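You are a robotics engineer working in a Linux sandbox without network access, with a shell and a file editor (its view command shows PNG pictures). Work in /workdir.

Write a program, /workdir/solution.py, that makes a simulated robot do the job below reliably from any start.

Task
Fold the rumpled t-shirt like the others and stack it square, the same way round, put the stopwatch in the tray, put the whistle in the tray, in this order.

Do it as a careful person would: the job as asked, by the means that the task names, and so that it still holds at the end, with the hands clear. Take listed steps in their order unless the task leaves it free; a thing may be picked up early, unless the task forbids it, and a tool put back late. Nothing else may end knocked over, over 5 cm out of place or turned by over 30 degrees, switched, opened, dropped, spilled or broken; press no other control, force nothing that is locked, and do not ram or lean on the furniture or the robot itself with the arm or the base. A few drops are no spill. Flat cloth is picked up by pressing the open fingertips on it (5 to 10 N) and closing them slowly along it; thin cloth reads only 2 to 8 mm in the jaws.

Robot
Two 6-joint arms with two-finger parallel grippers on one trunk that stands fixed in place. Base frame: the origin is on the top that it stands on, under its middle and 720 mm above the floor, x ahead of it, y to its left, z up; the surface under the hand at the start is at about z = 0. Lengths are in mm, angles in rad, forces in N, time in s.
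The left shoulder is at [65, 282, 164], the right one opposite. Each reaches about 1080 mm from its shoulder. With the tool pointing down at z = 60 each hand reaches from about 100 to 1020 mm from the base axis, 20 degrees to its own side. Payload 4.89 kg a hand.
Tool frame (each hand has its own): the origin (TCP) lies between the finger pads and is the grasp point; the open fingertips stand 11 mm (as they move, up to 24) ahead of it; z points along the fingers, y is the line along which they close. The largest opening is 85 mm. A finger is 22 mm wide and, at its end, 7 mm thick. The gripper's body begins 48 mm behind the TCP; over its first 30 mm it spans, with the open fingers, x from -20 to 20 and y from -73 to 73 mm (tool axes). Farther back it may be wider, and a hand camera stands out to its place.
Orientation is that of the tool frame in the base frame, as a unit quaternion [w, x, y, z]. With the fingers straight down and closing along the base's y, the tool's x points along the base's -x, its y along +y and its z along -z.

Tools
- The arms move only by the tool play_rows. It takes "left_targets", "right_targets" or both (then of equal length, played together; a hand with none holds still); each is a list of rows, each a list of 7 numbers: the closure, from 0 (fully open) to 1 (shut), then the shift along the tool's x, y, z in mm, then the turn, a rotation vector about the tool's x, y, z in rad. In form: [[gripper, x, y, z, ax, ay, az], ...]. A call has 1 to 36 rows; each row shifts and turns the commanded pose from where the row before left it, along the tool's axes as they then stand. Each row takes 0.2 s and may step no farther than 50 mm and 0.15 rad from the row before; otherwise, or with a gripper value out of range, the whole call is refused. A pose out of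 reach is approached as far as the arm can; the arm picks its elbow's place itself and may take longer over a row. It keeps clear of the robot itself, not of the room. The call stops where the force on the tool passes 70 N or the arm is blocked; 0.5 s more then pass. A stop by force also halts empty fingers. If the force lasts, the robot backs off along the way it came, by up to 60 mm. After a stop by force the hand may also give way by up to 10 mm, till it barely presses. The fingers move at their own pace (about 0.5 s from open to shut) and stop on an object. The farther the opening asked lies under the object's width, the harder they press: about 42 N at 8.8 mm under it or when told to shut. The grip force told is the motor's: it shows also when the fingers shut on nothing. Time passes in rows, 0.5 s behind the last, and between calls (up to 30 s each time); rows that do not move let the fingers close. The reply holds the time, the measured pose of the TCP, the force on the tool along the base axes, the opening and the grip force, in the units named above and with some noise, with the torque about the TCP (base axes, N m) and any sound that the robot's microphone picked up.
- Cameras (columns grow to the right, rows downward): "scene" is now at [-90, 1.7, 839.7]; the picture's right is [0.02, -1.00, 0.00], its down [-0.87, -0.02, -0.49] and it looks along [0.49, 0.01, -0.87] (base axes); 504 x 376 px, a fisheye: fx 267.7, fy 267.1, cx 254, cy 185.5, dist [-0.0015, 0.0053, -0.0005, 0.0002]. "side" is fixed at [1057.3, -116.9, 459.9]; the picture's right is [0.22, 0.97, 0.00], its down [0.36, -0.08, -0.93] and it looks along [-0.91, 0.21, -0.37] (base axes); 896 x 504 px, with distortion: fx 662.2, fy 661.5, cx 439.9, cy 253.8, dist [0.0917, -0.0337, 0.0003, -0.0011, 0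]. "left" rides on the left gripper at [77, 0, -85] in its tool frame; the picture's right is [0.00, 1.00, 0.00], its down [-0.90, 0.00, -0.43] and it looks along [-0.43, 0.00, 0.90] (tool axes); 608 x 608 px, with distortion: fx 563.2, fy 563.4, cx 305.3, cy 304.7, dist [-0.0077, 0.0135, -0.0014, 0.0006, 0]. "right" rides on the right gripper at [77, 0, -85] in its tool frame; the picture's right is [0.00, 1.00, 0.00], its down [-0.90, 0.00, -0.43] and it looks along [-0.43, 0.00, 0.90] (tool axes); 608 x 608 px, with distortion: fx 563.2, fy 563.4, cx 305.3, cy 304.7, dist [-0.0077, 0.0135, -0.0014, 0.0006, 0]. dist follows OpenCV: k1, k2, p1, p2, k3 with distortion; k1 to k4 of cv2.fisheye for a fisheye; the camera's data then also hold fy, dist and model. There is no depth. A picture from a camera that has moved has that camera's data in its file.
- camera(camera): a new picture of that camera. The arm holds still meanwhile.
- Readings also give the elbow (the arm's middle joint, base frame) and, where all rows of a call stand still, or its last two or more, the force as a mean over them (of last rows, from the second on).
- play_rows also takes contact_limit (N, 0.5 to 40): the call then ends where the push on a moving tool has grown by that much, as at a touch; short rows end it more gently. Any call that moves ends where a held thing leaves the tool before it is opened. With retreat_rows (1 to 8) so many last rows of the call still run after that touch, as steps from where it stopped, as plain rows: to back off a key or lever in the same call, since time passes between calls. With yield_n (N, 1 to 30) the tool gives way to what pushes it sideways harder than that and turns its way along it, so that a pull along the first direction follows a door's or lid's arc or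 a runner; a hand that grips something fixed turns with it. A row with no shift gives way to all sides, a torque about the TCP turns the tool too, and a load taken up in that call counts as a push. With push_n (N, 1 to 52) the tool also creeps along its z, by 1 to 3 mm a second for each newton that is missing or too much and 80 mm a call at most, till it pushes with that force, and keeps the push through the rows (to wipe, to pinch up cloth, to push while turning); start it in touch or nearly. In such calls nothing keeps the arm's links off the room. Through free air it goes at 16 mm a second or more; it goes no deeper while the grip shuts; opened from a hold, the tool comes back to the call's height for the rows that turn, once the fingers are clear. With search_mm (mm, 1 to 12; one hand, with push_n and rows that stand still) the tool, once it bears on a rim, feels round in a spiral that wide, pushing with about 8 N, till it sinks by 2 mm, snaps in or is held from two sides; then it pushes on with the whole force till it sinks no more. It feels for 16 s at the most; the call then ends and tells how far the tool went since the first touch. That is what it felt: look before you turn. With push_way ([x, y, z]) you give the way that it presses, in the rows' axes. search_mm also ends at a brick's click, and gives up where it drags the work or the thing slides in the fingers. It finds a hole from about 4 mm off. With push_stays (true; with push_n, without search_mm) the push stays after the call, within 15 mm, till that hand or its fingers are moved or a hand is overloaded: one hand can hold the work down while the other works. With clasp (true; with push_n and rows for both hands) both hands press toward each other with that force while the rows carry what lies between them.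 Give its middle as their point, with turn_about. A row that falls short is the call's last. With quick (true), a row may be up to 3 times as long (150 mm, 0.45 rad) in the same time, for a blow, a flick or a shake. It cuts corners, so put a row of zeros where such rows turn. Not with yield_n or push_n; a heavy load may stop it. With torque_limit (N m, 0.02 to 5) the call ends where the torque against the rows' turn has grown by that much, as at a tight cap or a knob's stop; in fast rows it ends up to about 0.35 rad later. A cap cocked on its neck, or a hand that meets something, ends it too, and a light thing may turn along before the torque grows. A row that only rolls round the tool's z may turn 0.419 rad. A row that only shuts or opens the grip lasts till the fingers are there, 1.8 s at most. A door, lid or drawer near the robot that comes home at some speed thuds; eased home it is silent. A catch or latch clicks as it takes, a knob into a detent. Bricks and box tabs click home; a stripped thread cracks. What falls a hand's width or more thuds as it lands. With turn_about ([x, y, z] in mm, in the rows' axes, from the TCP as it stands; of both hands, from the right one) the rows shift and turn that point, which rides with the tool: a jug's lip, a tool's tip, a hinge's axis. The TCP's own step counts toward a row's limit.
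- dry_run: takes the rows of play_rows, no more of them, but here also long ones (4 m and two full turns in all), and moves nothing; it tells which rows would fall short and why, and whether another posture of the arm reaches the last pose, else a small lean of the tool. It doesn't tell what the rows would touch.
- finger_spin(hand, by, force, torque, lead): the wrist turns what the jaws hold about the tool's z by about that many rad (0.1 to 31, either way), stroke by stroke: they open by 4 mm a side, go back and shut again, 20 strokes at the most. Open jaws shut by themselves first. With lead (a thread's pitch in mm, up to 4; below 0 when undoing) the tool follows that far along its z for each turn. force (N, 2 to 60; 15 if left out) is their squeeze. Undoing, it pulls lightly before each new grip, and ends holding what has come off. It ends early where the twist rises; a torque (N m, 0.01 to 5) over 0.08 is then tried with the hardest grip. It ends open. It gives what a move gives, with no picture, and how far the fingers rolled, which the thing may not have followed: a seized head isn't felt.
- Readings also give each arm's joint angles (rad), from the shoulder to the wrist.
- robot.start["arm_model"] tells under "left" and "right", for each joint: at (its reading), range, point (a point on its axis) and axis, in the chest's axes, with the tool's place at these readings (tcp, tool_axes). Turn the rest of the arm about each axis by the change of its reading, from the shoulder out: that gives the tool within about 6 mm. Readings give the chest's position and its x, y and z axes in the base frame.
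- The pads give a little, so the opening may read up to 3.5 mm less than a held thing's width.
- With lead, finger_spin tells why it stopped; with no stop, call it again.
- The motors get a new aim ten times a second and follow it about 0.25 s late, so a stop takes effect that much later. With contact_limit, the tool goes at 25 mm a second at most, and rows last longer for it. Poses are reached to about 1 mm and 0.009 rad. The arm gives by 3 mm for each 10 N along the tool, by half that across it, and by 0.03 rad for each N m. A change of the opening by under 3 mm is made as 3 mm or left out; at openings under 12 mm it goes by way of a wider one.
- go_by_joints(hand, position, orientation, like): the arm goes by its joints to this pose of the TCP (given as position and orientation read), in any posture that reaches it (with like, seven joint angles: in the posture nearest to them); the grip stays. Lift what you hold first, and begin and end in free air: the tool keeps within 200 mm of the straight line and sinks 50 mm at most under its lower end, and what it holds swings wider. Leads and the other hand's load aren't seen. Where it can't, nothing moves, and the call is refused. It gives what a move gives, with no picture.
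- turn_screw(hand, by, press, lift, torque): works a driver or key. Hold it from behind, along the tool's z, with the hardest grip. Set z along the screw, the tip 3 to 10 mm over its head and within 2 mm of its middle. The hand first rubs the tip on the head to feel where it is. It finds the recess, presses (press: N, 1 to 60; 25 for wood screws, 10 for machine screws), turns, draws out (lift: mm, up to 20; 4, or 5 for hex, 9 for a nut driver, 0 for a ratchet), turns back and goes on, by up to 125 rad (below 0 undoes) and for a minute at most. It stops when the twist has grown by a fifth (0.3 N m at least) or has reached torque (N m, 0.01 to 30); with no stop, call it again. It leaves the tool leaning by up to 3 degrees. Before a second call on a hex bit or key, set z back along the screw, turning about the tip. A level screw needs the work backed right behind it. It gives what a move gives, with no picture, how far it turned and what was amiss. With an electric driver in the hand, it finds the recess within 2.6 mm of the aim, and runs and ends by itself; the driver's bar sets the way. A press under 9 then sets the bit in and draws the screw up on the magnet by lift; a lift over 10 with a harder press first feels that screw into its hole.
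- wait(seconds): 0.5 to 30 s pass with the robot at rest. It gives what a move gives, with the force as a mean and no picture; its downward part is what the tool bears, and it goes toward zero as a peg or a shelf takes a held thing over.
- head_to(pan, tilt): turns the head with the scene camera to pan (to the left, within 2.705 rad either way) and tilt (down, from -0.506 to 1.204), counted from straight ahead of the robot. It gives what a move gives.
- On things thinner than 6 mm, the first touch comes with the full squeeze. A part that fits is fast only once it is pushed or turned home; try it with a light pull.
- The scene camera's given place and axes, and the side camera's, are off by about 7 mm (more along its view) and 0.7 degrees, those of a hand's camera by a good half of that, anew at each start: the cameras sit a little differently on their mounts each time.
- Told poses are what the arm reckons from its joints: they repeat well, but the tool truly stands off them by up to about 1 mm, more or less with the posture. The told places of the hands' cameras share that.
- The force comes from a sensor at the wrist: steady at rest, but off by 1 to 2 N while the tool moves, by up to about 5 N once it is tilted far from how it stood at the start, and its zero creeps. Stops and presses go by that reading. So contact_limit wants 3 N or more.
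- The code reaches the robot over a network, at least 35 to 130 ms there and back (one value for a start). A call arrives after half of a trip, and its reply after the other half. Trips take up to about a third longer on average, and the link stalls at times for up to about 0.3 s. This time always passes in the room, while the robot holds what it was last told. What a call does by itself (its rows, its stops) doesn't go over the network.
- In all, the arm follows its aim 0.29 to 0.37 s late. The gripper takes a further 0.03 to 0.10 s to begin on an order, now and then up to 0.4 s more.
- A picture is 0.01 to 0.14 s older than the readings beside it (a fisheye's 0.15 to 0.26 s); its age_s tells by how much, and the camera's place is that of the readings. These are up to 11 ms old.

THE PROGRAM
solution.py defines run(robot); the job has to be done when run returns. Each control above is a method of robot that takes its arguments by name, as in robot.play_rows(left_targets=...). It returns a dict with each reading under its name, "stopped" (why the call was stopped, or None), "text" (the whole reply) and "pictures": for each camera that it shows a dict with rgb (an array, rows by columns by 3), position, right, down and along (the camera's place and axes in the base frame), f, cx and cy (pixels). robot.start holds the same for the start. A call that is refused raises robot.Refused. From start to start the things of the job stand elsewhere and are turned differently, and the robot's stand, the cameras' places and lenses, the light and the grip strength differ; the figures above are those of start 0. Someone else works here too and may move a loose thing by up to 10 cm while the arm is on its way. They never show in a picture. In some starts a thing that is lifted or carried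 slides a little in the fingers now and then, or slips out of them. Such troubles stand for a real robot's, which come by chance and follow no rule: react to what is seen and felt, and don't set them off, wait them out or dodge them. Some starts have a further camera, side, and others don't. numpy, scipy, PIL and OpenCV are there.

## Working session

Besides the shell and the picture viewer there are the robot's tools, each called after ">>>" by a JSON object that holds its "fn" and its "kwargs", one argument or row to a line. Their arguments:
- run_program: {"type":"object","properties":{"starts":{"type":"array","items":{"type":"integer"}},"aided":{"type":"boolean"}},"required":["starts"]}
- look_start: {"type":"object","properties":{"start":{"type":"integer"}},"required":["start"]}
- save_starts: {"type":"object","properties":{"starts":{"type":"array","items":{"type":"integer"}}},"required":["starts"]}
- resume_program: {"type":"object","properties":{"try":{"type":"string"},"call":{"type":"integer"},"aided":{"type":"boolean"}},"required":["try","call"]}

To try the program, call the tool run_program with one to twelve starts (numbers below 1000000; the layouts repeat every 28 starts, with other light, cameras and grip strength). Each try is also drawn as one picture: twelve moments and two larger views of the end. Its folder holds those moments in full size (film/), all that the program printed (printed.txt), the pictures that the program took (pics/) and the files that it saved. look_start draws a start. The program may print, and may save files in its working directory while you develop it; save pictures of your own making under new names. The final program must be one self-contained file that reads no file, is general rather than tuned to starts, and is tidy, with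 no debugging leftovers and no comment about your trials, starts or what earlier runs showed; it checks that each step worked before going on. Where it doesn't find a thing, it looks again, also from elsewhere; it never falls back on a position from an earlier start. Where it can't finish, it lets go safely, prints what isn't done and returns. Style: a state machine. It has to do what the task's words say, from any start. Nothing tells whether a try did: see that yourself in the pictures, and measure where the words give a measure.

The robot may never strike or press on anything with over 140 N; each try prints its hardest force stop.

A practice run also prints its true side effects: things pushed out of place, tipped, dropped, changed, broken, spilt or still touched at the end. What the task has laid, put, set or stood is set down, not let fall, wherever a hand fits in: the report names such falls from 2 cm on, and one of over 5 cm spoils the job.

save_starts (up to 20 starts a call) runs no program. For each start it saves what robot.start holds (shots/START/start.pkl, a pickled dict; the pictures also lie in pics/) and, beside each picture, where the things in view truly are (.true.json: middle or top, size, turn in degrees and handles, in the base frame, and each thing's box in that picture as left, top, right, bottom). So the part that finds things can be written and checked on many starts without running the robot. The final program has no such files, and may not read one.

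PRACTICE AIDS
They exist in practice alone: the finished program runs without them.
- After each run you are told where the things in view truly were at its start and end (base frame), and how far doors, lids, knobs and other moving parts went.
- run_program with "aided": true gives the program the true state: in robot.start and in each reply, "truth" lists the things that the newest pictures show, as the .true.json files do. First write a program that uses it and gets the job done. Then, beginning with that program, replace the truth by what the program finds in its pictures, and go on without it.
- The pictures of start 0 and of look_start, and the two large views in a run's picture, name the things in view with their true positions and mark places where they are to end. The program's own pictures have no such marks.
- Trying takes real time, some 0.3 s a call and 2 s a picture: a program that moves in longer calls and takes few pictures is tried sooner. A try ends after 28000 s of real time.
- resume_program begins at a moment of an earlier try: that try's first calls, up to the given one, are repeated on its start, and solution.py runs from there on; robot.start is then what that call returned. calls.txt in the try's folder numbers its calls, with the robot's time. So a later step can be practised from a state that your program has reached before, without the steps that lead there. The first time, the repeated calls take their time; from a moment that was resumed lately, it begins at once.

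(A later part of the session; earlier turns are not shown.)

```bash
cd /workdir && sed -n 480,960p solution.py
```

```text
    first, last = (Postures(hand, aim[0], aim[1]).joints[0] for aim in (start, end))
    length = norm((end[0] - start[0])[:2])
    aims = []
    for share in np.linspace(0, 1, count + 1)[1:-1]:
        place, frame = pose_of_joints(hand, first + (last - first) * share)
        clear = min(TRAVEL_HEIGHT, start[0][2] + 2 * length * share, end[0][2] + 2 * length * (1 - share))
        place[0] = min(place[0], max(Postures.fence - 110, start[0][0], end[0][0]))
        place[2] = max(place[2], clear)
        aims.append((place, frame, end[2]))
    return aims + [end]


# ---------------------------------------------------------------- seeing

WOOD = np.array([160.0, 125.0, 85.0])
SQUINT_RANGE = 480.0
TRAY_LENGTH, TRAY_WIDTH, TRAY_RIM, TRAY_FLOOR = 160.0, 115.0, 30.0, 4.0


class Picture:
    """A picture with its camera model and the parts of the robot that may stand in its view.

    The camera's `squint` is how far to the right and down it truly looks at the squint range. One half of that is
    put down to its place and the other to its axes.
    """

    def __init__(self, camera, data, arms, squint):
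        self.rgb = np.asarray(data["rgb"])
        self.axes = np.array([data["right"], data["down"], data["along"]], float)
        self.eye = np.array(data["position"], float) + squint / 2 @ self.axes[:2]
        self.focal = np.array([data["f"], data.get("fy", data["f"])], float)
        self.middle = np.array([data["cx"], data["cy"]], float) - squint / 2 * self.focal / SQUINT_RANGE
        self.fisheye = data.get("model") == "fisheye"
        self.dist = np.append(np.ravel(data.get("dist", [])), np.zeros(5))
        self.gap = arms.opening(camera) if camera in HANDS else None
        parts = [([0 * UP, 20 * UP], 50.0), ([0 * UP, 330 * UP], 27.0)]
        for hand in HANDS:
            posture = arms.posture(hand)
            parts += list(zip(posture.links[0], LINK_RADII + 12))[:6 if hand == camera else 9]
            if hand != camera:
                parts.append(([posture.links[0, 7, 1], posture.places[0]], 70.0))
        self.parts, self.radii = (np.array(values) for values in zip(*parts))

    def project(self, points):
        """The pixels of the points, and whether they are in the picture."""
        local = (points - self.eye) @ self.axes.T
        x, y = (np.clip(local[..., i] / np.maximum(local[..., 2], 1e-3), -4, 4) for i in (0, 1))
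        r2, k = x * x + y * y + 1e-12, self.dist
        if self.fisheye:
            t = np.arctan(np.sqrt(r2))
            scale = t * (1 + k[0] * t**2 + k[1] * t**4 + k[2] * t**6 + k[3] * t**8) / np.sqrt(r2)
            bent, inside = (x * scale, y * scale), t < 1.0
        else:
            scale = 1 + k[0] * r2 + k[1] * r2**2 + k[4] * r2**3
            bent = (x * scale + 2 * k[2] * x * y + k[3] * (r2 + 2 * x * x),
                    y * scale + 2 * k[3] * x * y + k[2] * (r2 + 2 * y * y))
            inside = r2 < 0.8
        if self.gap is not None:
            inside &= in_hand_picture(x, y) if self.gap > WIDE - 5 else y < 0.08
        pixels = np.stack(bent, -1) * self.focal + self.middle
        inside &= ((pixels > 1) & (pixels < np.array(self.rgb.shape[1::-1]) - 2)).all(-1)
        return pixels.astype(np.float32), inside

    def unblocked(self, points):
        rays = np.stack(np.broadcast_arrays(self.eye, points.reshape(-1, 3)), 1)
        return (distances(self.parts, rays, 12) > self.radii[:, None]).all(0).reshape(points.shape[:-1])


def morph(mask, operation, size):
    kernel = cv2.getStructuringElement(cv2.MORPH_ELLIPSE, (int(size) | 1,) * 2)
    return cv2.morphologyEx(mask.astype(np.uint8), operation, kernel) > 0


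class TopView:
    """Pictures laid onto a level plane; columns run along the base's x and rows along its y."""

    def __init__(self, low, high, step, z):
        self.low, self.step = np.array(low, float), step
        self.grid = at_height(np.stack(np.meshgrid(*(np.arange(a, b, step) for a, b in zip(low, high))), -1), z)
        self.rgb = np.zeros(self.grid.shape, np.float32)
        self.seen = np.zeros(self.grid.shape[:2], bool)
        self.pictures = []

    @property
    def eyes(self):
        return [picture.eye for picture in self.pictures]

    def at_level(self, z):
        """The same pictures laid onto another plane."""
        top = TopView(self.low, self.grid[-1, -1, :2], self.step, z)
        for picture in self.pictures:
            top.add(picture)
        return top

    def add(self, picture):
        """Fills what is still unseen from a picture, its colours balanced on the table's wood."""
        pixels, inside = picture.project(self.grid)
        free = picture.unblocked(self.grid[2::4, 2::4]).astype(np.float32)
        inside &= cv2.resize(free, inside.shape[::-1]) > 0.5
        rgb = cv2.remap(cv2.GaussianBlur(picture.rgb, (0, 0), 0.6), pixels, None, cv2.INTER_LINEAR).astype(np.float32)
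        r, g, b = cv2.split(rgb)
        wood = inside & (r > g) & (g > 0.52 * r) & (b > 0.42 * g) & (b < 0.92 * g) & (r > 50)
        if wood.sum() > 200:
            gain = WOOD / np.median(rgb[wood], 0)
            rgb *= np.sqrt(gain * gain.mean())
        fresh = inside & ~self.seen
        self.rgb[fresh] = rgb[fresh]
        self.seen |= inside
        self.pictures.append(picture)
        return self

    def world(self, cells):
        return self.low + np.asarray(cells, float) * self.step

    def cells(self, points):
        return np.round((np.asarray(points)[..., :2] - self.low) / self.step).astype(np.int32)

    def sample(self, mask, points):
        cells = np.clip(self.cells(points), 0, np.array(mask.shape[::-1]) - 1)
        return mask[cells[..., 1], cells[..., 0]]

    def inside(self, polygon):
        return cv2.fillPoly(np.zeros(self.seen.shape, np.uint8), [self.cells(polygon)], 1) > 0

    def distance_to(self, mask):
        return cv2.distanceTransform((~mask).astype(np.uint8), cv2.DIST_L2, 3).astype(float) * self.step

    def blue(self):
        r, g, b = cv2.split(self.rgb)
        core = morph((b > 1.7 * r + 3) & (b > 1.3 * g), cv2.MORPH_OPEN, 3)
        near = self.distance_to(core)
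        return self.seen & ((b > 0.92 * r) & (near < 15) | (b > 0.7 * r) & (self.distance_to(near > 40) > 36))

    def yellow(self, strictness=1.0):
        r, g, b = cv2.split(self.rgb)
        return (g - 1.9**strictness * b > 24 * strictness) & (g > 0.5 * r) & (g < 1.15 * r)

    def red(self, strictness=1.0):
        r, g, b = cv2.split(self.rgb)
        return self.seen & (r - 2.8 * g + 1.3 * np.minimum(b, g) > 22 * strictness)

    def grey(self, black=60):
        r, _, b = cv2.split(self.rgb)
        return self.seen & (r - b < 42) & ((r < 1.65 * b + 8) | (r < black)) & (self.distance_to(self.blue()) > 10)

    def blobs(self, mask, least, bridge=8):
        """The patches of a mask that cover at least so many square mm, the largest first."""
        joined = morph(mask, cv2.MORPH_CLOSE, bridge / self.step + 1).astype(np.uint8)
        contours, _ = cv2.findContours(joined, cv2.RETR_EXTERNAL, cv2.CHAIN_APPROX_NONE)
        large = [contour for contour in contours if cv2.contourArea(contour) * self.step**2 >= least]
        return sorted((Blob(self, contour) for contour in large), key=lambda blob: -blob.area)


class Blob:
    """A patch in a top view, with the smallest rectangle around it."""

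    def __init__(self, top, contour):
        self.top = top
        self.outline = top.world(contour[:, 0])
        self.mask = top.inside(self.outline)
        self.points = top.grid[self.mask][:, :2]
        self.area = len(self.points) * top.step**2
        centre, sides, angle = cv2.minAreaRect(self.outline.astype(np.float32))
        self.centre = np.array(centre)
        self.width, self.length = np.sort(sides) + top.step
        self.angle = angle if sides[0] > sides[1] else angle + 90
        self.fill = self.area / (self.width * self.length)

    def misfit(self, length, width):
        return abs(self.length - length) + abs(self.width - width)

    def cut_off(self):
        """The points of the outline beyond which nothing was seen."""
        unseen = np.pad(~self.top.seen[1:-1, 1:-1], 1, constant_values=True)
        return self.outline[self.top.sample(morph(unseen, cv2.MORPH_DILATE, 5), self.outline)]

    def printed(self):
        r, _, b = cv2.split(self.top.rgb)
        return morph(self.mask, cv2.MORPH_ERODE, 5) & (r > 0.65 * b) & (r > 75)

    def creases(self):
        """The share of the plain cloth that lies in the shade of a wrinkle."""
        plain = (self.top.distance_to(~self.mask | self.printed()) > 12).astype(np.float32)
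        near, wide = (cv2.GaussianBlur(self.top.rgb[..., 2] * plain, (0, 0), size / self.top.step)
                      / (cv2.GaussianBlur(plain, (0, 0), size / self.top.step) + 1e-6) for size in (2.5, 16))
        return np.mean((near < 0.88 * wide)[plain > 0])

    def tip(self, near, outward, within=90):
        """A place to pinch just inside the corner that sticks out farthest that way, near a point."""
        apart = norm(self.points - near)
        points = self.points[apart < apart.min() + within]
        return points[norm(points - points[np.argmax(points @ outward)]) < 28].mean(0)

    def edge(self, start, outward, reach=200):
        """Where a line from a point inside leaves the patch."""
        line = start + np.arange(reach)[:, None] * outward
        inside = np.flatnonzero(self.top.sample(self.mask, line))
        return line[inside[-1]] if len(inside) else line[0]


def find_shift(before, after, most=32):
    """How far things have shifted from one top view to another, by up to so many cells, or None if that isn't clear."""
    shades = (np.log(top.rgb[..., 0] + 20) for top in (before, after))
    first, second = (cv2.GaussianBlur(shade, (0, 0), 1.5) - cv2.GaussianBlur(shade, (0, 0), 7) for shade in shades)
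    likeness = cv2.matchTemplate(second, first[most:-most, most:-most], cv2.TM_CCOEFF_NORMED)
    best = np.argwhere(likeness > likeness.max() - 0.03)[:, ::-1] - most
    return best.mean(0) * after.step if likeness.max() > 0.6 and np.ptp(best, axis=0).max() < 9 else None


def find_table_edge(top):
    """The x of the first sharp line that runs across the view, and whether another table adjoins there."""
    shade = np.log(top.rgb + 5)

    def contrast(apart):
        change = np.abs(np.roll(shade, apart, 1) - np.roll(shade, -apart, 1)).sum(-1)
        seen = np.pad(top.seen[:, 2 * apart:] & top.seen[:, :-2 * apart], ((0, 0), (apart, apart)))
        return np.ma.median(np.ma.array(change, mask=~seen), 0).filled(0)

    sharp = contrast(2)
    if sharp.max() < 0.3:
        raise Setback("the table's edge wasn't found")
    first = np.argmax(sharp > min(0.5, 0.7 * sharp.max()))
    column = first + np.argmax(sharp[first:first + 6])
    return top.low[0] + column * top.step, contrast(8)[column] < 0.6


def find_table_side(picture, side):
    """How far to this side the wood ends, as seen beside the robot's base, or None."""
    low, high = sorted((440 * side, 1000 * side))
    top = TopView((-40, low), (90, high), 3.0, 0).add(picture)
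    r, _, b = cv2.split(top.rgb)
    paleness = np.ma.median(np.ma.array(np.log((b + 5) / (r + 5)), mask=~top.seen), 1)
    steps = side * (paleness[10:] - paleness[:-10]).filled(0)
    return side * top.grid[5 + np.argmax(steps), 0, 1] if steps.max() > 0.14 else None


def tray_mismatch(top, tray):
    """The share of a view that belies a tray at this place."""
    expected = top.inside(rectangle(tray.centre, tray.angle, tray.length, tray.width))
    stray = top.yellow() & (top.distance_to(expected) > 9)
    missing = (top.distance_to(top.yellow()) > 9) & (top.distance_to(~expected) > 9)
    return ((stray | missing) & top.seen & ~top.grey() & ~top.red()).sum() / max(1, top.seen.sum())


def find_tray(top):
    """A yellow rectangle, or a good part of one."""
    blobs = [blob for strictness in (1, 1.9, 0.6) for blob in top.blobs(top.yellow(strictness), 7000, 14)
             if 100 < blob.length < 215 and 70 < blob.width < 165 and blob.fill > 0.6]
    return min(blobs, key=lambda blob: blob.misfit(TRAY_LENGTH, TRAY_WIDTH), default=None)


def find_whistle(top):
    """A small red thing; its centre is that of its barrel, its angle the heading of its mouthpiece."""
    off_cloth = top.distance_to(top.blue()) > 10
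    blobs = [blob for strictness in (1, 1.8, 0.3, -1) for blob in top.blobs(top.red(strictness) & off_cloth, 260, 4)
             if 25 < blob.length < 90 and blob.width < 55 and top.red()[blob.mask].mean() > 0.2]
    blob = min(blobs, key=lambda blob: blob.misfit(47, 23) - 30 * top.red(2)[blob.mask].any(), default=None)
    if blob:
        depth = top.distance_to(~blob.mask)
        blob.centre = top.grid[depth > 0.85 * depth.max()][:, :2].mean(0)
        farthest = blob.points[np.argmax(norm(blob.points - blob.centre))]
        blob.angle = heading(blob.points[norm(blob.points - farthest) < 12].mean(0) - blob.centre)
    return blob


def find_stopwatch(top):
    """A small black case with a paler display, on a bright ground."""
    red, fitting = top.rgb[..., 0], []
    for black in (60, 28):
        solid = morph(morph(top.grey(black), cv2.MORPH_CLOSE, 7 / top.step), cv2.MORPH_OPEN, 14 / top.step)
        for blob in top.blobs(solid, 1300):
            if 42 < blob.length < 95 and 33 < blob.width < 72 and blob.fill > 0.65:
                case, display = np.percentile(red[blob.mask], (15, 90))
                ground = np.percentile(top.sample(red * ~solid, blob.centre + 1.6 * (blob.outline - blob.centre)), 35)
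                if case < (0.68 if display > 1.4 * case else 0.4) * ground and ground > 60:
                    fitting.append(blob)
    return min(fitting, key=lambda blob: blob.misfit(62, 48) + len(blob.cut_off()) * top.step, default=None)


Logo = namedtuple("Logo", "centre angle")


def find_logo(blob):
    """The middle of the gear on a shirt's chest and the heading from it to the text below, or None."""
    top = blob.top
    r, _, b = cv2.split(top.rgb)
    printed = blob.printed()
    white = (printed & (r < 1.45 * b)).astype(np.float32)
    radii = norm(np.stack(np.meshgrid(*[np.arange(-(48 // top.step), 48 // top.step + 1) * top.step] * 2), -1))
    gear, beyond = (radii > 21) & (radii < 32), (radii > 39) & (radii < 48)
    likeness = cv2.filter2D(white, -1, gear / gear.sum() - beyond / beyond.sum())
    if likeness.max() < 0.45:
        return None
    centre = top.grid[likeness > 0.9 * likeness.max()][:, :2].mean(0)
    offsets = top.grid[printed][:, :2] - centre
    text = offsets[(norm(offsets) > 44) & (norm(offsets) < 90)]
    if len(text) * top.step**2 < 250 or norm(text.mean(0)) < 25:
        return None
    return Logo(centre, heading(text.mean(0)))


def find_pile(top):
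    """The pile of folded shirts; its angle is the heading from the top one's collar to the print on its chest."""
    for blob in top.blobs(top.blue(), 30000):
        chest = top.grid[blob.printed()][:, :2]
        if len(chest) * top.step**2 > 2200 and blob.fill > 0.72 and blob.length < 360:
            toward = heading(chest.mean(0) - blob.centre)
            blob.angle = toward + wrap(blob.angle - toward, 90)
            logo = find_logo(blob)
            if logo and not (222 < blob.length < 258 and 200 < blob.width < 230):
                blob.centre, blob.angle = logo.centre - 21 * unit(logo.angle), logo.angle
            return blob
    return None

# ---------------------------------------------------------------- the shirt's pattern

# Pattern points are (down from the collar's tips, to the left of the middle line).
HALF_PATTERN = [(12, 0), (10, 32), (0, 57), (13, 72), (49, 158), (126, 268), (214, 209), (208, 172),
                (482, 170), (482, 0)]
PATTERN = np.array(HALF_PATTERN + [(v, -u) for v, u in HALF_PATTERN[-2:0:-1]], np.float32)
SHIRT_LENGTH, HALF_BODY, SHIRT_AREA = 482.0, 171.0, cv2.contourArea(PATTERN)
GEAR, WAIST, SIDE_FOLD = np.array([145.0, 0.0]), 241.0, 108.0
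PILE_TOP, PILE_LENGTH, PILE_WIDTH = 41.0, 244.0, 215.0


def resample(outline, spacing):
    """Evenly spaced points on a closed outline, and its outward normals there."""
    if cv2.contourArea(outline.astype(np.float32), True) < 0:
        outline = outline[::-1]
    closed = np.vstack([outline, outline[:1]])
    run = np.append(0, np.cumsum(norm(np.diff(closed, axis=0))))
    points = np.stack([np.interp(np.arange(0, run[-1], spacing), run, column) for column in closed.T], 1)
    along = np.roll(points, -1, 0) - np.roll(points, 1, 0)
    return points, along[:, ::-1] * [1, -1] / (norm(along)[:, None] + 1e-9)


RIM, RIM_NORMALS = resample(PATTERN, 4)
RIM_TREE = cKDTree(np.hstack([RIM, 20 * RIM_NORMALS]))


class Placement(namedtuple("Placement", "origin angle")):
    """A frame on the table. The pattern's has its origin between the collar's tips and heads to the hem."""

    @property
    def axes(self):
        return np.array([unit(self.angle), unit(self.angle + 90)])

    def world(self, points):
        return self.origin + np.asarray(points) @ self.axes

    def pattern(self, points):
        return (np.asarray(points) - self.origin) @ self.axes.T

    @staticmethod
    def of(blob):
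        return Placement(blob.centre, blob.angle)

    @staticmethod
    def putting(point, place, angle):
        return Placement(place - Placement(0, angle).world(point), angle)


# An edge to hang the shirt by: how doubtful it is, two places to pinch, the heading to lay it toward so that
# the chest is up, the heading of the collar from that one, and how far the shirt hangs down.
Edge = namedtuple("Edge", "name doubt points toward collar depth")

# The shirt folded in half: the pattern set square to the fold, and how far down it the top and the fold are.
Halved = namedtuple("Halved", "placement top fold")


class Shirt:
    """The loose shirt as seen from above, with the pattern fitted to those parts of it that lie flat."""

    def __init__(self, blob):
        self.blob = blob
        self.logo = find_logo(blob)
        self.rim, self.normals = resample(blob.outline, 7)
        if self.logo:
            starts = [Placement.putting(GEAR, self.logo.centre, self.logo.angle)]
        else:
            starts = [Placement.putting(middle, blob.points.mean(0), angle) for angle in range(0, 360, 20)
                      for middle in ((230, 0), (180, 50), (180, -50), (260, 70), (260, -70))]
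        spreads = (20, 15, 12, 10, 8, 8) if self.logo else (60, 45, 35, 25, 20, 15, 12, 10, 8, 8)
        self.placement = max((self.fitted(start, spreads) for start in starts), key=self.agreement)
        self.match = self.agreement(self.placement)

    def nearest(self, placement):
        local = placement.pattern(self.rim)
        return local, *RIM_TREE.query(np.hstack([local, 20 * self.normals @ placement.axes.T]))

    def fitted(self, placement, spreads, around=None):
        """The placement drawn onto the outline; with `around`, mainly onto its part near that pattern point."""
        for spread in spreads:
            local, apart, index = self.nearest(placement)
            goals, normals, weights = RIM[index], RIM_NORMALS[index], np.exp(-0.5 * (apart / (spread + 5))**2)
            if self.logo:
                local = np.vstack([local, placement.pattern([self.logo.centre] * 2)])
                goals, normals = np.vstack([goals, GEAR, GEAR]), np.vstack([normals, np.eye(2)])
                weights = np.append(weights, [15, 15])
            pivot = GEAR if around is None else np.array(around)
            if around is not None:
                weights = weights * np.exp(-0.5 * (norm(goals - pivot) / 110)**2)
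            arm = (local - pivot) / 100
            slopes = np.column_stack([normals, arm[:, 0] * normals[:, 1] - arm[:, 1] * normals[:, 0]])
            weighted = slopes.T * weights
            step = np.linalg.solve(weighted @ slopes + np.eye(3), weighted @ dot(local - goals, normals))
            angle = placement.angle + math.degrees(step[2] / 100)
            placement = Placement.putting(pivot, placement.world(pivot + step[:2]), angle)
        return placement

    def agreement(self, placement):
        """The share of the pattern's outline that the shirt's follows, less what sticks out of it."""
        local, apart, _ = self.nearest(placement)
        outside = sum(cv2.pointPolygonTest(PATTERN, tuple(point), True) < -25 for point in local)
        return (np.exp(-0.5 * (apart / 14)**2).sum() - outside) * 7 / (4 * len(RIM))

    def near(self, point):
        return self.fitted(self.placement, (25, 18, 12, 8, 8), point)

    def flatness(self, point, radius=80):
        """The share of the pattern's outline around a point that the shirt's follows."""
        wanted = self.near(point).world(RIM[norm(RIM - point) < radius])
        return np.mean(cKDTree(self.rim).query(wanted)[0] < 11)

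    def shoulder(self, across):
        """A place to pinch just inside the top edge, so far to the left of the middle line."""
        local = self.near((60, across))
        return self.blob.edge(local.world((120, across)), -local.axes[0], 120) + 15 * local.axes[0]

    def waist(self, side):
        """A place to pinch just inside this side, on the line where the shirt is folded in half."""
        middle, outward = self.placement.world((WAIST, 0)), side * self.placement.axes[1]
        return self.blob.edge(middle, outward, HALF_BODY) - 20 * outward

    def edges(self):
        """The edges whose two corners can be made out."""
        angle = self.placement.angle + (0 if self.logo else 180)
        shoulders, sleeves, hems = {}, {}, {}
        for side in (1, -1):
            shoulder, sleeve, hem = (40 * (1 - self.flatness((down, side * across), 60))
                                     for down, across in ((40, 125), (100, 225), (SHIRT_LENGTH, HALF_BODY)))
            corner = self.placement.world((SHIRT_LENGTH, side * HALF_BODY))
            tip = self.blob.tip(corner, unit(self.placement.angle + side * 35))
            shoulders[side], hems[side] = (shoulder, self.shoulder(side * 145)), (hem + norm(tip - corner) / 3, tip)
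            sleeves[side] = (sleeve, self.shoulder(side * 194)) if sleeve < 18 else (shoulder + 20, shoulders[side][1])
        for name, ends, dislike, turn, collar, depth in (
                ("top", sleeves.values(), 0, 180, 0, 410),
                ("hem", hems.values(), 35, 0, 180, 455),
                ("left", (shoulders[1], hems[1]), 30, 90, None, 410),
                ("right", (shoulders[-1], hems[-1]), 30, -90, None, 410)):
            doubts, points = zip(*ends)
            if max(doubts) < 70 and self.blob.top.sample(self.blob.mask, points).all():
                yield Edge(name, sum(doubts) + dislike, points, angle + turn, collar, depth)

    def lies_open(self, leeway):
        """Whether the shirt lies chest up with its body flat; a sleeve may be turned under."""
        collar, hem = self.flatness((10, 0), 120), self.flatness((SHIRT_LENGTH, 0), 150)
        sides = [norm(self.waist(side) - self.placement.world((WAIST, 0))) for side in (1, -1)]
        return (self.logo and hem > (0.3 if collar > 0.55 else 0.7) and min(sides) > 138 - 6 * leeway
                and self.blob.area > 0.87 * SHIRT_AREA and self.blob.creases() < 0.05)

    def as_halved(self, leeway):
        """The shirt's measures if it is folded straight across to about the pile's length, else None."""
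        if not self.logo or not 0.42 < self.blob.area / SHIRT_AREA < 0.65 or self.blob.creases() > 0.08:
            return None

        def ends(placement, way):
            starts = placement.world([(150, across) for across in (-110, -55, 0, 55, 110)])
            return np.array([self.blob.edge(start, way * placement.axes[0]) for start in starts])

        fold = ends(self.placement, 1)
        square = Placement.putting((100, 0), self.placement.world((100, 0)), heading(fold[-1] - fold[0]) - 90)
        tops, folds = (square.pattern(ends(square, way))[:, 0] for way in (-1, 1))
        straight = np.ptp(folds) < 14 + leeway and abs(wrap(square.angle - self.placement.angle)) < 11
        sized = abs(folds.mean() - tops.min() - PILE_LENGTH) < 22 + leeway
        flush = tops.min() > -12 - leeway and tops.max() < 45
        return Halved(square, tops.min(), folds.mean()) if straight and sized and flush else None


def is_neat_stack(top, pile):
    """Whether the shirt on top lies chest up, smooth, square and within the pile's edges."""
```

```bash
cd /workdir && sed -n 960,1300p solution.py
```

```text
    """Whether the shirt on top lies chest up, smooth, square and within the pile's edges."""
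    blob = next((blob for blob in top.blobs(top.blue(), 30000) if top.sample(blob.mask, pile.origin)), None)
    logo = blob and find_logo(blob)
    if not logo:
        return False
    outline = pile.pattern(blob.outline)
    overhang = (np.abs(outline) - (PILE_LENGTH / 2, PILE_WIDTH / 2)).max()
    off = np.abs(pile.pattern(logo.centre) + (PILE_LENGTH / 2, 0) - GEAR).max()
    square = abs(wrap(logo.angle - pile.angle)) < (30 if len(blob.cut_off()) else 12)
    # The bare pile lies lower than the plane of this view, so it looks shorter than it is.
    larger = np.ptp(outline, axis=0) - (PILE_LENGTH, PILE_WIDTH)
    sized = larger[0] > -9 and larger.max() < 27
    return sized and square and overhang < 24 and off < 25 and blob.creases() < 0.08

# ---------------------------------------------------------------- looking and handling

LANE_START = 275.0


def pair(centre, z, ahead, span, pitch=0.0, weight=1.0):
    """A station for two hands abreast, the first on the left as seen toward `ahead`."""
    aside = unit(ahead + 90) * span / 2
    return Station(at_height([centre + aside, centre - aside], z), ahead, pitch, weight)


def and_off(stations):
    """The stations, and two more that take the fingers on past the last one and up."""
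    tips, ahead, pitch, _ = stations[-1]
    return stations + [Station(tips + at_height(30 * unit(ahead), z), ahead, pitch, weight)
                       for z, weight in ((16, 1), (64, 0.2))]


def abreast(points, toward):
    """The middle of two points, the heading square to their line that is nearest to `toward`, and their span."""
    line = points[0] - points[1]
    return np.mean(points, 0), toward + wrap(heading(line) + 90 - toward, 180), norm(line)


def lifting(points, toward, over, height, ahead, span):
    """Stations from a pinch at two points up to a height over another place, turning from `toward` to `ahead`."""
    centre, start, apart = abreast(points, toward)
    return [pair(centre, 0, start, apart, 0, UPRIGHT)] + [
        pair(centre + (over - centre) * share, height * rise, start + wrap(ahead - start) * share,
             apart + (span - apart) * rise, 0, 0.3)
        for share, rise in ((0.15, 0.3), (0.45, 0.65), (0.75, 0.9), (1, 1))]


class Laying(namedtuple("Laying", "end ahead depth span pitch", defaults=(0.0,))):
    """Cloth that hangs `depth` below two hands is laid down behind them while they go `ahead` to `end`."""

    @property
    def start(self):
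        return self.end - (self.depth + 20) * unit(self.ahead)

    def lowering(self):
        course = ((self.depth + 10, 0.3), (self.depth - 75, 0.3), (self.depth / 2, 0.5), (22, 2), (0, 4))
        end, ahead = self.end, self.ahead
        return and_off([pair(end - back * unit(ahead), max(back, 8), ahead, self.span, self.pitch, weight)
                        for back, weight in course])


class Senses:
    """Takes the cameras where they can see, and finds things with them."""

    def __init__(self, robot, arms):
        self.robot, self.arms = robot, arms
        self.table_edge = self.adjoined = None
        self.squints = {camera: np.zeros(2) for camera in (*HANDS, "scene")}
        self.unreached = []

    def picture(self, camera):
        reply = self.robot.camera(camera=camera)
        return Picture(camera, reply["pictures"][camera], self.arms, self.squints[camera])

    def measure_squints(self):
        """Each hand's camera looks straight down twice from one place, turned half round in between."""
        turns = Rotation.from_euler("ZY", [(roll, 180) for roll in range(0, 360, 30)], degrees=True)
        frames = (turns * Rotation.from_matrix(CAMERA_AXES)).as_matrix()
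        eyes = {hand: np.array([420.0, -270.0, SQUINT_RANGE]) * MIRROR[hand] for hand in HANDS}
        goals, tops = ({}, {}), {hand: [] for hand in HANDS}
        for hand, eye in eyes.items():
            postures = Postures(hand, eye - frames @ CAMERA_PLACE, frames)
            first = np.argmin(np.abs(postures.joints[:, 5] - math.pi / 2))
            for goal, k in zip(goals, (first, first - len(frames) // 2)):
                goal[hand] = postures.places[k], frames[k], WIDE
        for goal in goals:
            self.arms.travel(goal)
            for hand, eye in eyes.items():
                tops[hand].append(TopView(eye[:2] - 140, eye[:2] + 140, 1.0, 0).add(self.picture(hand)))
        for hand, (before, after) in tops.items():
            shift = find_shift(before, after)
            if shift is not None:
                self.squints[hand] += before.pictures[0].axes[:2, :2] @ shift / 2

    def overview(self):
        """The table as the head sees it."""
        pan, tilt = self.arms.reading["head pan, tilt"]
        if abs(pan) > 0.05 or abs(tilt - 1.1) > 0.05:
            self.arms.reading = self.robot.head_to(pan=0.0, tilt=1.1)
        picture = self.picture("scene")
        if self.table_edge is None:
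            self.table_edge, self.adjoined = find_table_edge(TopView((450, -600), (860, 600), 3.0, 0).add(picture))
            Postures.fence = self.table_edge + 40 if self.adjoined else math.inf
        return TopView((-70, -800), (self.table_edge + 10, 800), 3.0, 15).add(picture)

    def view(self, points, z, top=None, hands=HANDS):
        """A top view of the plane around the points by a hand's camera, or one more picture added to `top`."""
        arms, points, alone = self.arms, at_height(points, z), len(hands) == 1
        plans = {}
        for hand in hands:
            other = postures_at(OTHER[hand], arms.idle_aims(OTHER[hand])[:1 if alone else None])
            plans[hand] = plan_view(hand, points, arms.posture(hand), other, self.unreached + (top.eyes if top else []))
        hand = min(hands, key=lambda name: plans[name][1])
        place, frame = plans[hand][0]
        try:
            if alone:
                arms.travel({hand: (place, frame, WIDE)}, alone)
            else:
                arms.send(hand, (place, frame, WIDE), points=points)
        except Setback:
            self.unreached.append(place + frame @ CAMERA_PLACE)
            raise
        low, high = points.min(0)[:2], points.max(0)[:2]
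        margin, step = (150, 1.0) if (high - low).max() < 240 else (300, 2.0)
        return (top or TopView(low - margin, high + margin, step, z)).add(self.picture(hand))

    def sightings(self, finder, z, hint, side):
        """Places where a thing may be: where it last was, where the head sees it, where a hand's camera does."""
        if hint is not None:
            yield hint
        for arms_aside in (False, True):
            if arms_aside:
                self.arms.rest(3)
            thing = finder(self.overview())
            if thing:
                yield thing.centre
        for x, y in ((380, 480), (330, 180), (220, -30), (200, 280), (220, 640), (500, 200), (430, -250), (430, -600)):
            thing = finder(self.view(rectangle((x, y * side), 0, 330, 380), z))
            if thing:
                yield thing.centre

    def locate(self, name, finder, size, z, hint=None, side=1):
        """A thing as seen whole and from close by."""
        for place in self.sightings(finder, z, hint, side):
            top = None
            for hidden_share in (0.08, 0.25, 0.4):
                top = self.view(rectangle(place, 0, size, size), z, top)
                thing = finder(top)
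                if thing is None or thing.centre[0] > self.table_edge:
                    break
                near = norm(thing.centre - place) < 60
                if near and len(thing.cut_off()) < hidden_share * len(thing.outline):
                    return thing
                place, top = thing.centre, top if near else None
        raise Setback(f"the {name} wasn't found")


class Cloth:
    """Pinching, stretching and letting go of cloth."""

    def __init__(self, arms):
        self.arms = arms

    def plan(self, stations, holding=None):
        return plan_way(stations, self.arms.rolls(), holding or {})

    def pinch(self, way, station, gap, only=None):
        """Presses the open fingertips on the cloth at the way's first station and closes them along it."""
        arms = self.arms
        if way.spare < -20:
            raise Setback("the arms have no room to take the shirt there")
        tips = {hand: np.array(tip) for (hand, _), tip in zip(way.grips, station.tips) if only in (None, hand)}
        frames = {hand: way.poses[0][hand][1] for hand in tips}

        def at(height, width):
            return {hand: (tool_place(tips[hand] + height * UP, frames[hand], width), frames[hand], width)
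                    for hand in tips}

        if len(way.grips) == 1:
            (hand, aim), = at(85, gap).items()
            arms.send(hand, aim, [poses[hand] for poses in way.poses])
        else:
            arms.travel(at(60, gap), alone=bool(only))
        unloaded = {hand: arms.force(hand)[2] for hand in tips}
        arms.move(at(20, gap), at(8, gap), at(3, gap), at(0, gap))
        for _ in range(4):
            missing = {hand: 7.5 - arms.force(hand)[2] + unloaded[hand] for hand in tips}
            if max(map(abs, missing.values())) < 3:
                break
            tips = {hand: tips[hand] - np.clip(0.35 * missing[hand], -8, 3) * UP for hand in tips}
            arms.move(at(0, gap))
        shares = np.linspace(0, 1, max(5, math.ceil(gap / 8.5)) + 1)[1:-1]
        closing = [at(1.5 * share, gap * (1 - share)) for share in shares]
        arms.move(*closing, *(at(height, 0) for height in (2.3, 3.4, 2.3, 3.4)))
        self.check_hold(tips)

    def check_hold(self, hands):
        if min(self.arms.opening(hand) for hand in hands) < 0.8:
            raise Setback("a hand has no cloth in it")

    def carry(self, poses, **pace):
        self.arms.carry(poses, **pace)
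        self.check_hold(poses[0])

    def stretch(self, way, laying, most):
        """Draws the hands apart till the cloth between them begins to pull; gives the laying with that span."""
        hands, apart = [hand for hand, _ in way.grips], at_height(unit(laying.ahead + 90), 0)
        span, pulls = laying.span, []
        while True:
            pulls.append((self.arms.force(hands[1]) - self.arms.force(hands[0])) @ apart / 2)
            if span + 10 > most or pulls[-1] > min(3.2, np.median([0.8] + pulls[:-1]) + 1.4):
                return laying._replace(span=span - np.clip(3 * (pulls[-1] - 1.5), 0, 25))
            self.arms.move({**self.arms.shifted(hands[:1], 10 * apart), **self.arms.shifted(hands[1:], -10 * apart)})
            self.check_hold(hands)
            span += 20

    def pat(self, station, gap=24.0):
        """Presses lightly on the cloth, if a hand has room there."""
        for way in sorted((self.plan([station], {0: (hand,)}) for hand in HANDS), key=lambda way: way.cost):
            (hand, (_, frame)), = way.poses[0].items()
            place = tool_place(np.array(station.tips[0]), frame, gap)
            if way.spare > 0:
                with contextlib.suppress(NoWay):
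                    self.arms.send(hand, (place + 65 * UP, frame, gap), [(place, frame)])
                    self.arms.move({hand: (place, frame)}, contact_limit=6.0)
                    self.arms.move({hand: (place + 80 * UP, frame)})
                    return

    def lay(self, way, laying):
        way = self.plan(laying.lowering(), dict(enumerate(way.grips)))
        self.carry(way.poses[:-2], speed=36, sway=3)
        self.release(way)

    def release(self, way):
        """Opens a little and draws the fingers off the cloth, through the way's last two stations."""
        laid, off, up = ({hand: (*pose, 26.0) for hand, pose in poses.items()} for poses in way.poses[-3:])
        opening = [{hand: blend(laid[hand], off[hand], share) for hand in laid} for share in (0.15, 0.3)]
        self.arms.move(*opening, off, up)


# ---------------------------------------------------------------- planning a small thing's move

# A grip closes at an angle to the thing's length and so far along it, from a gap down to a width
# that may read as little as `least`.
Grip = namedtuple("Grip", "angle along gap width least dislike")
Item = namedtuple("Item", "name finder outline height grips")
ITEMS = (Item("stopwatch", find_stopwatch, ((-33, 0, 33), (-23, 23)), 20.0,
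              (Grip(90, 0, 70, 46, 38, 0), Grip(90, 0, 57, 46, 38, 5), Grip(0, 0, 85, 66, 57, 16))),
         Item("whistle", find_whistle, ((-11, 12, 35), (-11, 11)), 18.0,
              (Grip(80, 0, 46, 22, 5, 0), Grip(100, 0, 46, 22, 5, 0), Grip(80, 0, 32, 22, 5, 5),
               Grip(100, 0, 32, 22, 5, 5), Grip(0, 12, 70, 47, 40, 8))))
GRIP_HEIGHT, CARRY_HEIGHT, LOOKS = 3.0, 48.0, (130.0, 50.0)

# How a grip may be set off the thing's middle to keep off a wall, in shares of the play between gap and width.
NUDGES = np.array([(0, 0)] + [share * unit(way) for share in (0.13, 0.26) for way in range(0, 360, 30)])

Box = namedtuple("Box", "placement length width top bottom", defaults=(-100.0,))
MAST_FOOT = [Box(Placement(np.zeros(2), 0), 86, 86, 42), Box(Placement(np.zeros(2), 0), 164, 50, 100, 82)]

# The poses of a move lead from the grip to the tray's floor; `idle` is the other hand's aim meanwhile.
Move = namedtuple("Move", "cost hand grip manner poses idle")


def tray_walls(tray):
    corners = rectangle(tray.centre, tray.angle, TRAY_LENGTH - 3, TRAY_WIDTH - 3)[::2]
    return [Box(Placement((a + b) / 2, heading(b - a)), norm(b - a), 3, TRAY_RIM)
            for a, b in zip(corners, np.roll(corners, 1, 0))]


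def gripper_hull(gap):
    """Points on the outside of the gripper and its camera, in the tool frame."""
    levels = [(11, gap / 2 + 7, 20), (11, gap / 2 + 9, 5), (12, gap / 2 + 14, -12), (14, gap / 2 + 22, -30),
              (20, gap / 2 + 30, -50), (20, gap / 2 + 30, -75), (20, gap / 4, -50), (36, 22, -90), (36, 22, -130)]
    points = [(a * x, b * y, z) for x, y, z in levels for a in (1, -1) for b in (1, -1)]
    return np.array(points + list(itertools.product((58, 98), (-22, 22), (-82, -112))))


def clearance(points, boxes):
    """How far the nearest of the points (..., n, 3) keeps from the boxes."""
    least = np.inf
    for placement, length, width, top, bottom in boxes:
        along, across = np.moveaxis(np.abs(placement.pattern(points[..., :2])) - (length / 2, width / 2), -1, 0)
        beyond = np.stack([along, across, np.maximum(points[..., 2] - top, bottom - points[..., 2])], -1)
        least = np.minimum(least, (norm(np.maximum(beyond, 0)) + np.minimum(beyond.max(-1), 0)).min(-1))
    return least


def tightness(postures, hull, boxes):
    """The cost of each posture for lack of room, for the arm and for the gripper's hull."""
    room = clearance(postures.places[:, None] + hull @ postures.frames.swapaxes(1, 2), boxes)
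    return crowding(postures.spare - 5) + crowding(2 * room - 8) + 20 * (room < 1)


def plan_move(arms, item, thing, tray, obstacles, biases):
    """The roomiest way to take a thing to the tray; `biases` count against a grip or a manner (hand, flipped, lean)."""
    boxes = MAST_FOOT + tray_walls(tray) + obstacles
    spots = np.array(list(itertools.product((-42, -30, -18, 18, 30, 42), (-14, 0, 14), range(0, 360, 45))), float)
    places = Placement.of(tray).world(spots[:, :2])
    outline = Placement.of(thing).world(list(itertools.product(*item.outline)))
    body = np.vstack([at_height(outline, 0), at_height(outline, item.height)])
    options, rolls = [], arms.rolls()
    for grip, hand, flipped, lean in itertools.product(item.grips, HANDS, (0, 1), range(-60, 61, 12)):
        frame = finger_frames(thing.angle + grip.angle, lean, 0, flipped)
        closing = np.vstack([gripper_hull(gap) for gap in range(grip.gap, grip.width - 14, -7)])
        middles = thing.centre + grip.along * unit(thing.angle) + (grip.gap - grip.width) * NUDGES
        nudged = tool_place(at_height(middles, GRIP_HEIGHT), frame, grip.width)
        place = nudged[np.argmax(np.minimum(clearance(nudged[:, None] + closing @ frame.T, boxes), 9))]
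        taking = Postures(hand, place - np.outer((0, *LOOKS), frame[:, 2]), [frame] * 3)
        slant = math.degrees(math.acos(-frame[2] @ CAMERA_AXES[2] / norm(CAMERA_AXES[2])))
        cost = (grip.dislike + biases[grip] + biases[hand, flipped, lean] + (lean / 22)**2 + max(0, slant - 40) / 3
                + 0.3 * abs(taking.joints[0, 5] - rolls[hand]) + crossing(hand, place) / 2
                + tightness(taking, closing, boxes).max())
        options.append((cost, hand, grip, (hand, flipped, lean), [(place, frame)], None))
    best = Move(150.0, *[None] * 5)
    for option in map(Move._make, sorted(options, key=lambda option: option[0])):
        if option.cost >= best.cost:
            break
        (hand, flipped, lean), (place, frame), width = option.manner, option.poses[0], option.grip.width
        load = (body - place) @ frame
        turns = wrap(tray.angle + spots[:, 2] - thing.angle - option.grip.angle)
        frames = finger_frames(tray.angle + spots[:, 2], lean, 0, flipped)
        setting = Postures(hand, tool_place(at_height(places, GRIP_HEIGHT + TRAY_FLOOR), frames, width), frames)
        costs = option.cost + np.abs(turns) / 120 + 3 * (np.abs(spots[:, 0]) < 25)
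        costs += tightness(setting, np.vstack([gripper_hull(width + 12), load]), boxes)
        for k in np.argsort(costs)[:6]:
            if costs[k] < best.cost:
                moves = carryings(arms, option._replace(cost=costs[k]), load, setting.places[k], turns[k], boxes)
                best = min(best, *moves, key=lambda move: move.cost)
    if best.hand is None:
        raise Setback(f"no hand can take the {item.name} to the tray")
    return best


def carryings(arms, move, load, goal, turn, boxes):
    """The move with its way from the grip to a goal: low and straight, low and bent away from the robot, or high."""
    (place, frame), = move.poses
    shares = np.linspace(0, 1, 9)
    frames = Rotation.from_euler("z", turn * shares[:, None], degrees=True).as_matrix() @ frame
    aims = arms.idle_aims(OTHER[move.hand])
    idle = postures_at(OTHER[move.hand], aims)
    for bend, height in ((0, CARRY_HEIGHT), (40, CARRY_HEIGHT), (90, CARRY_HEIGHT), (30, PILE_TOP + 70)):
```

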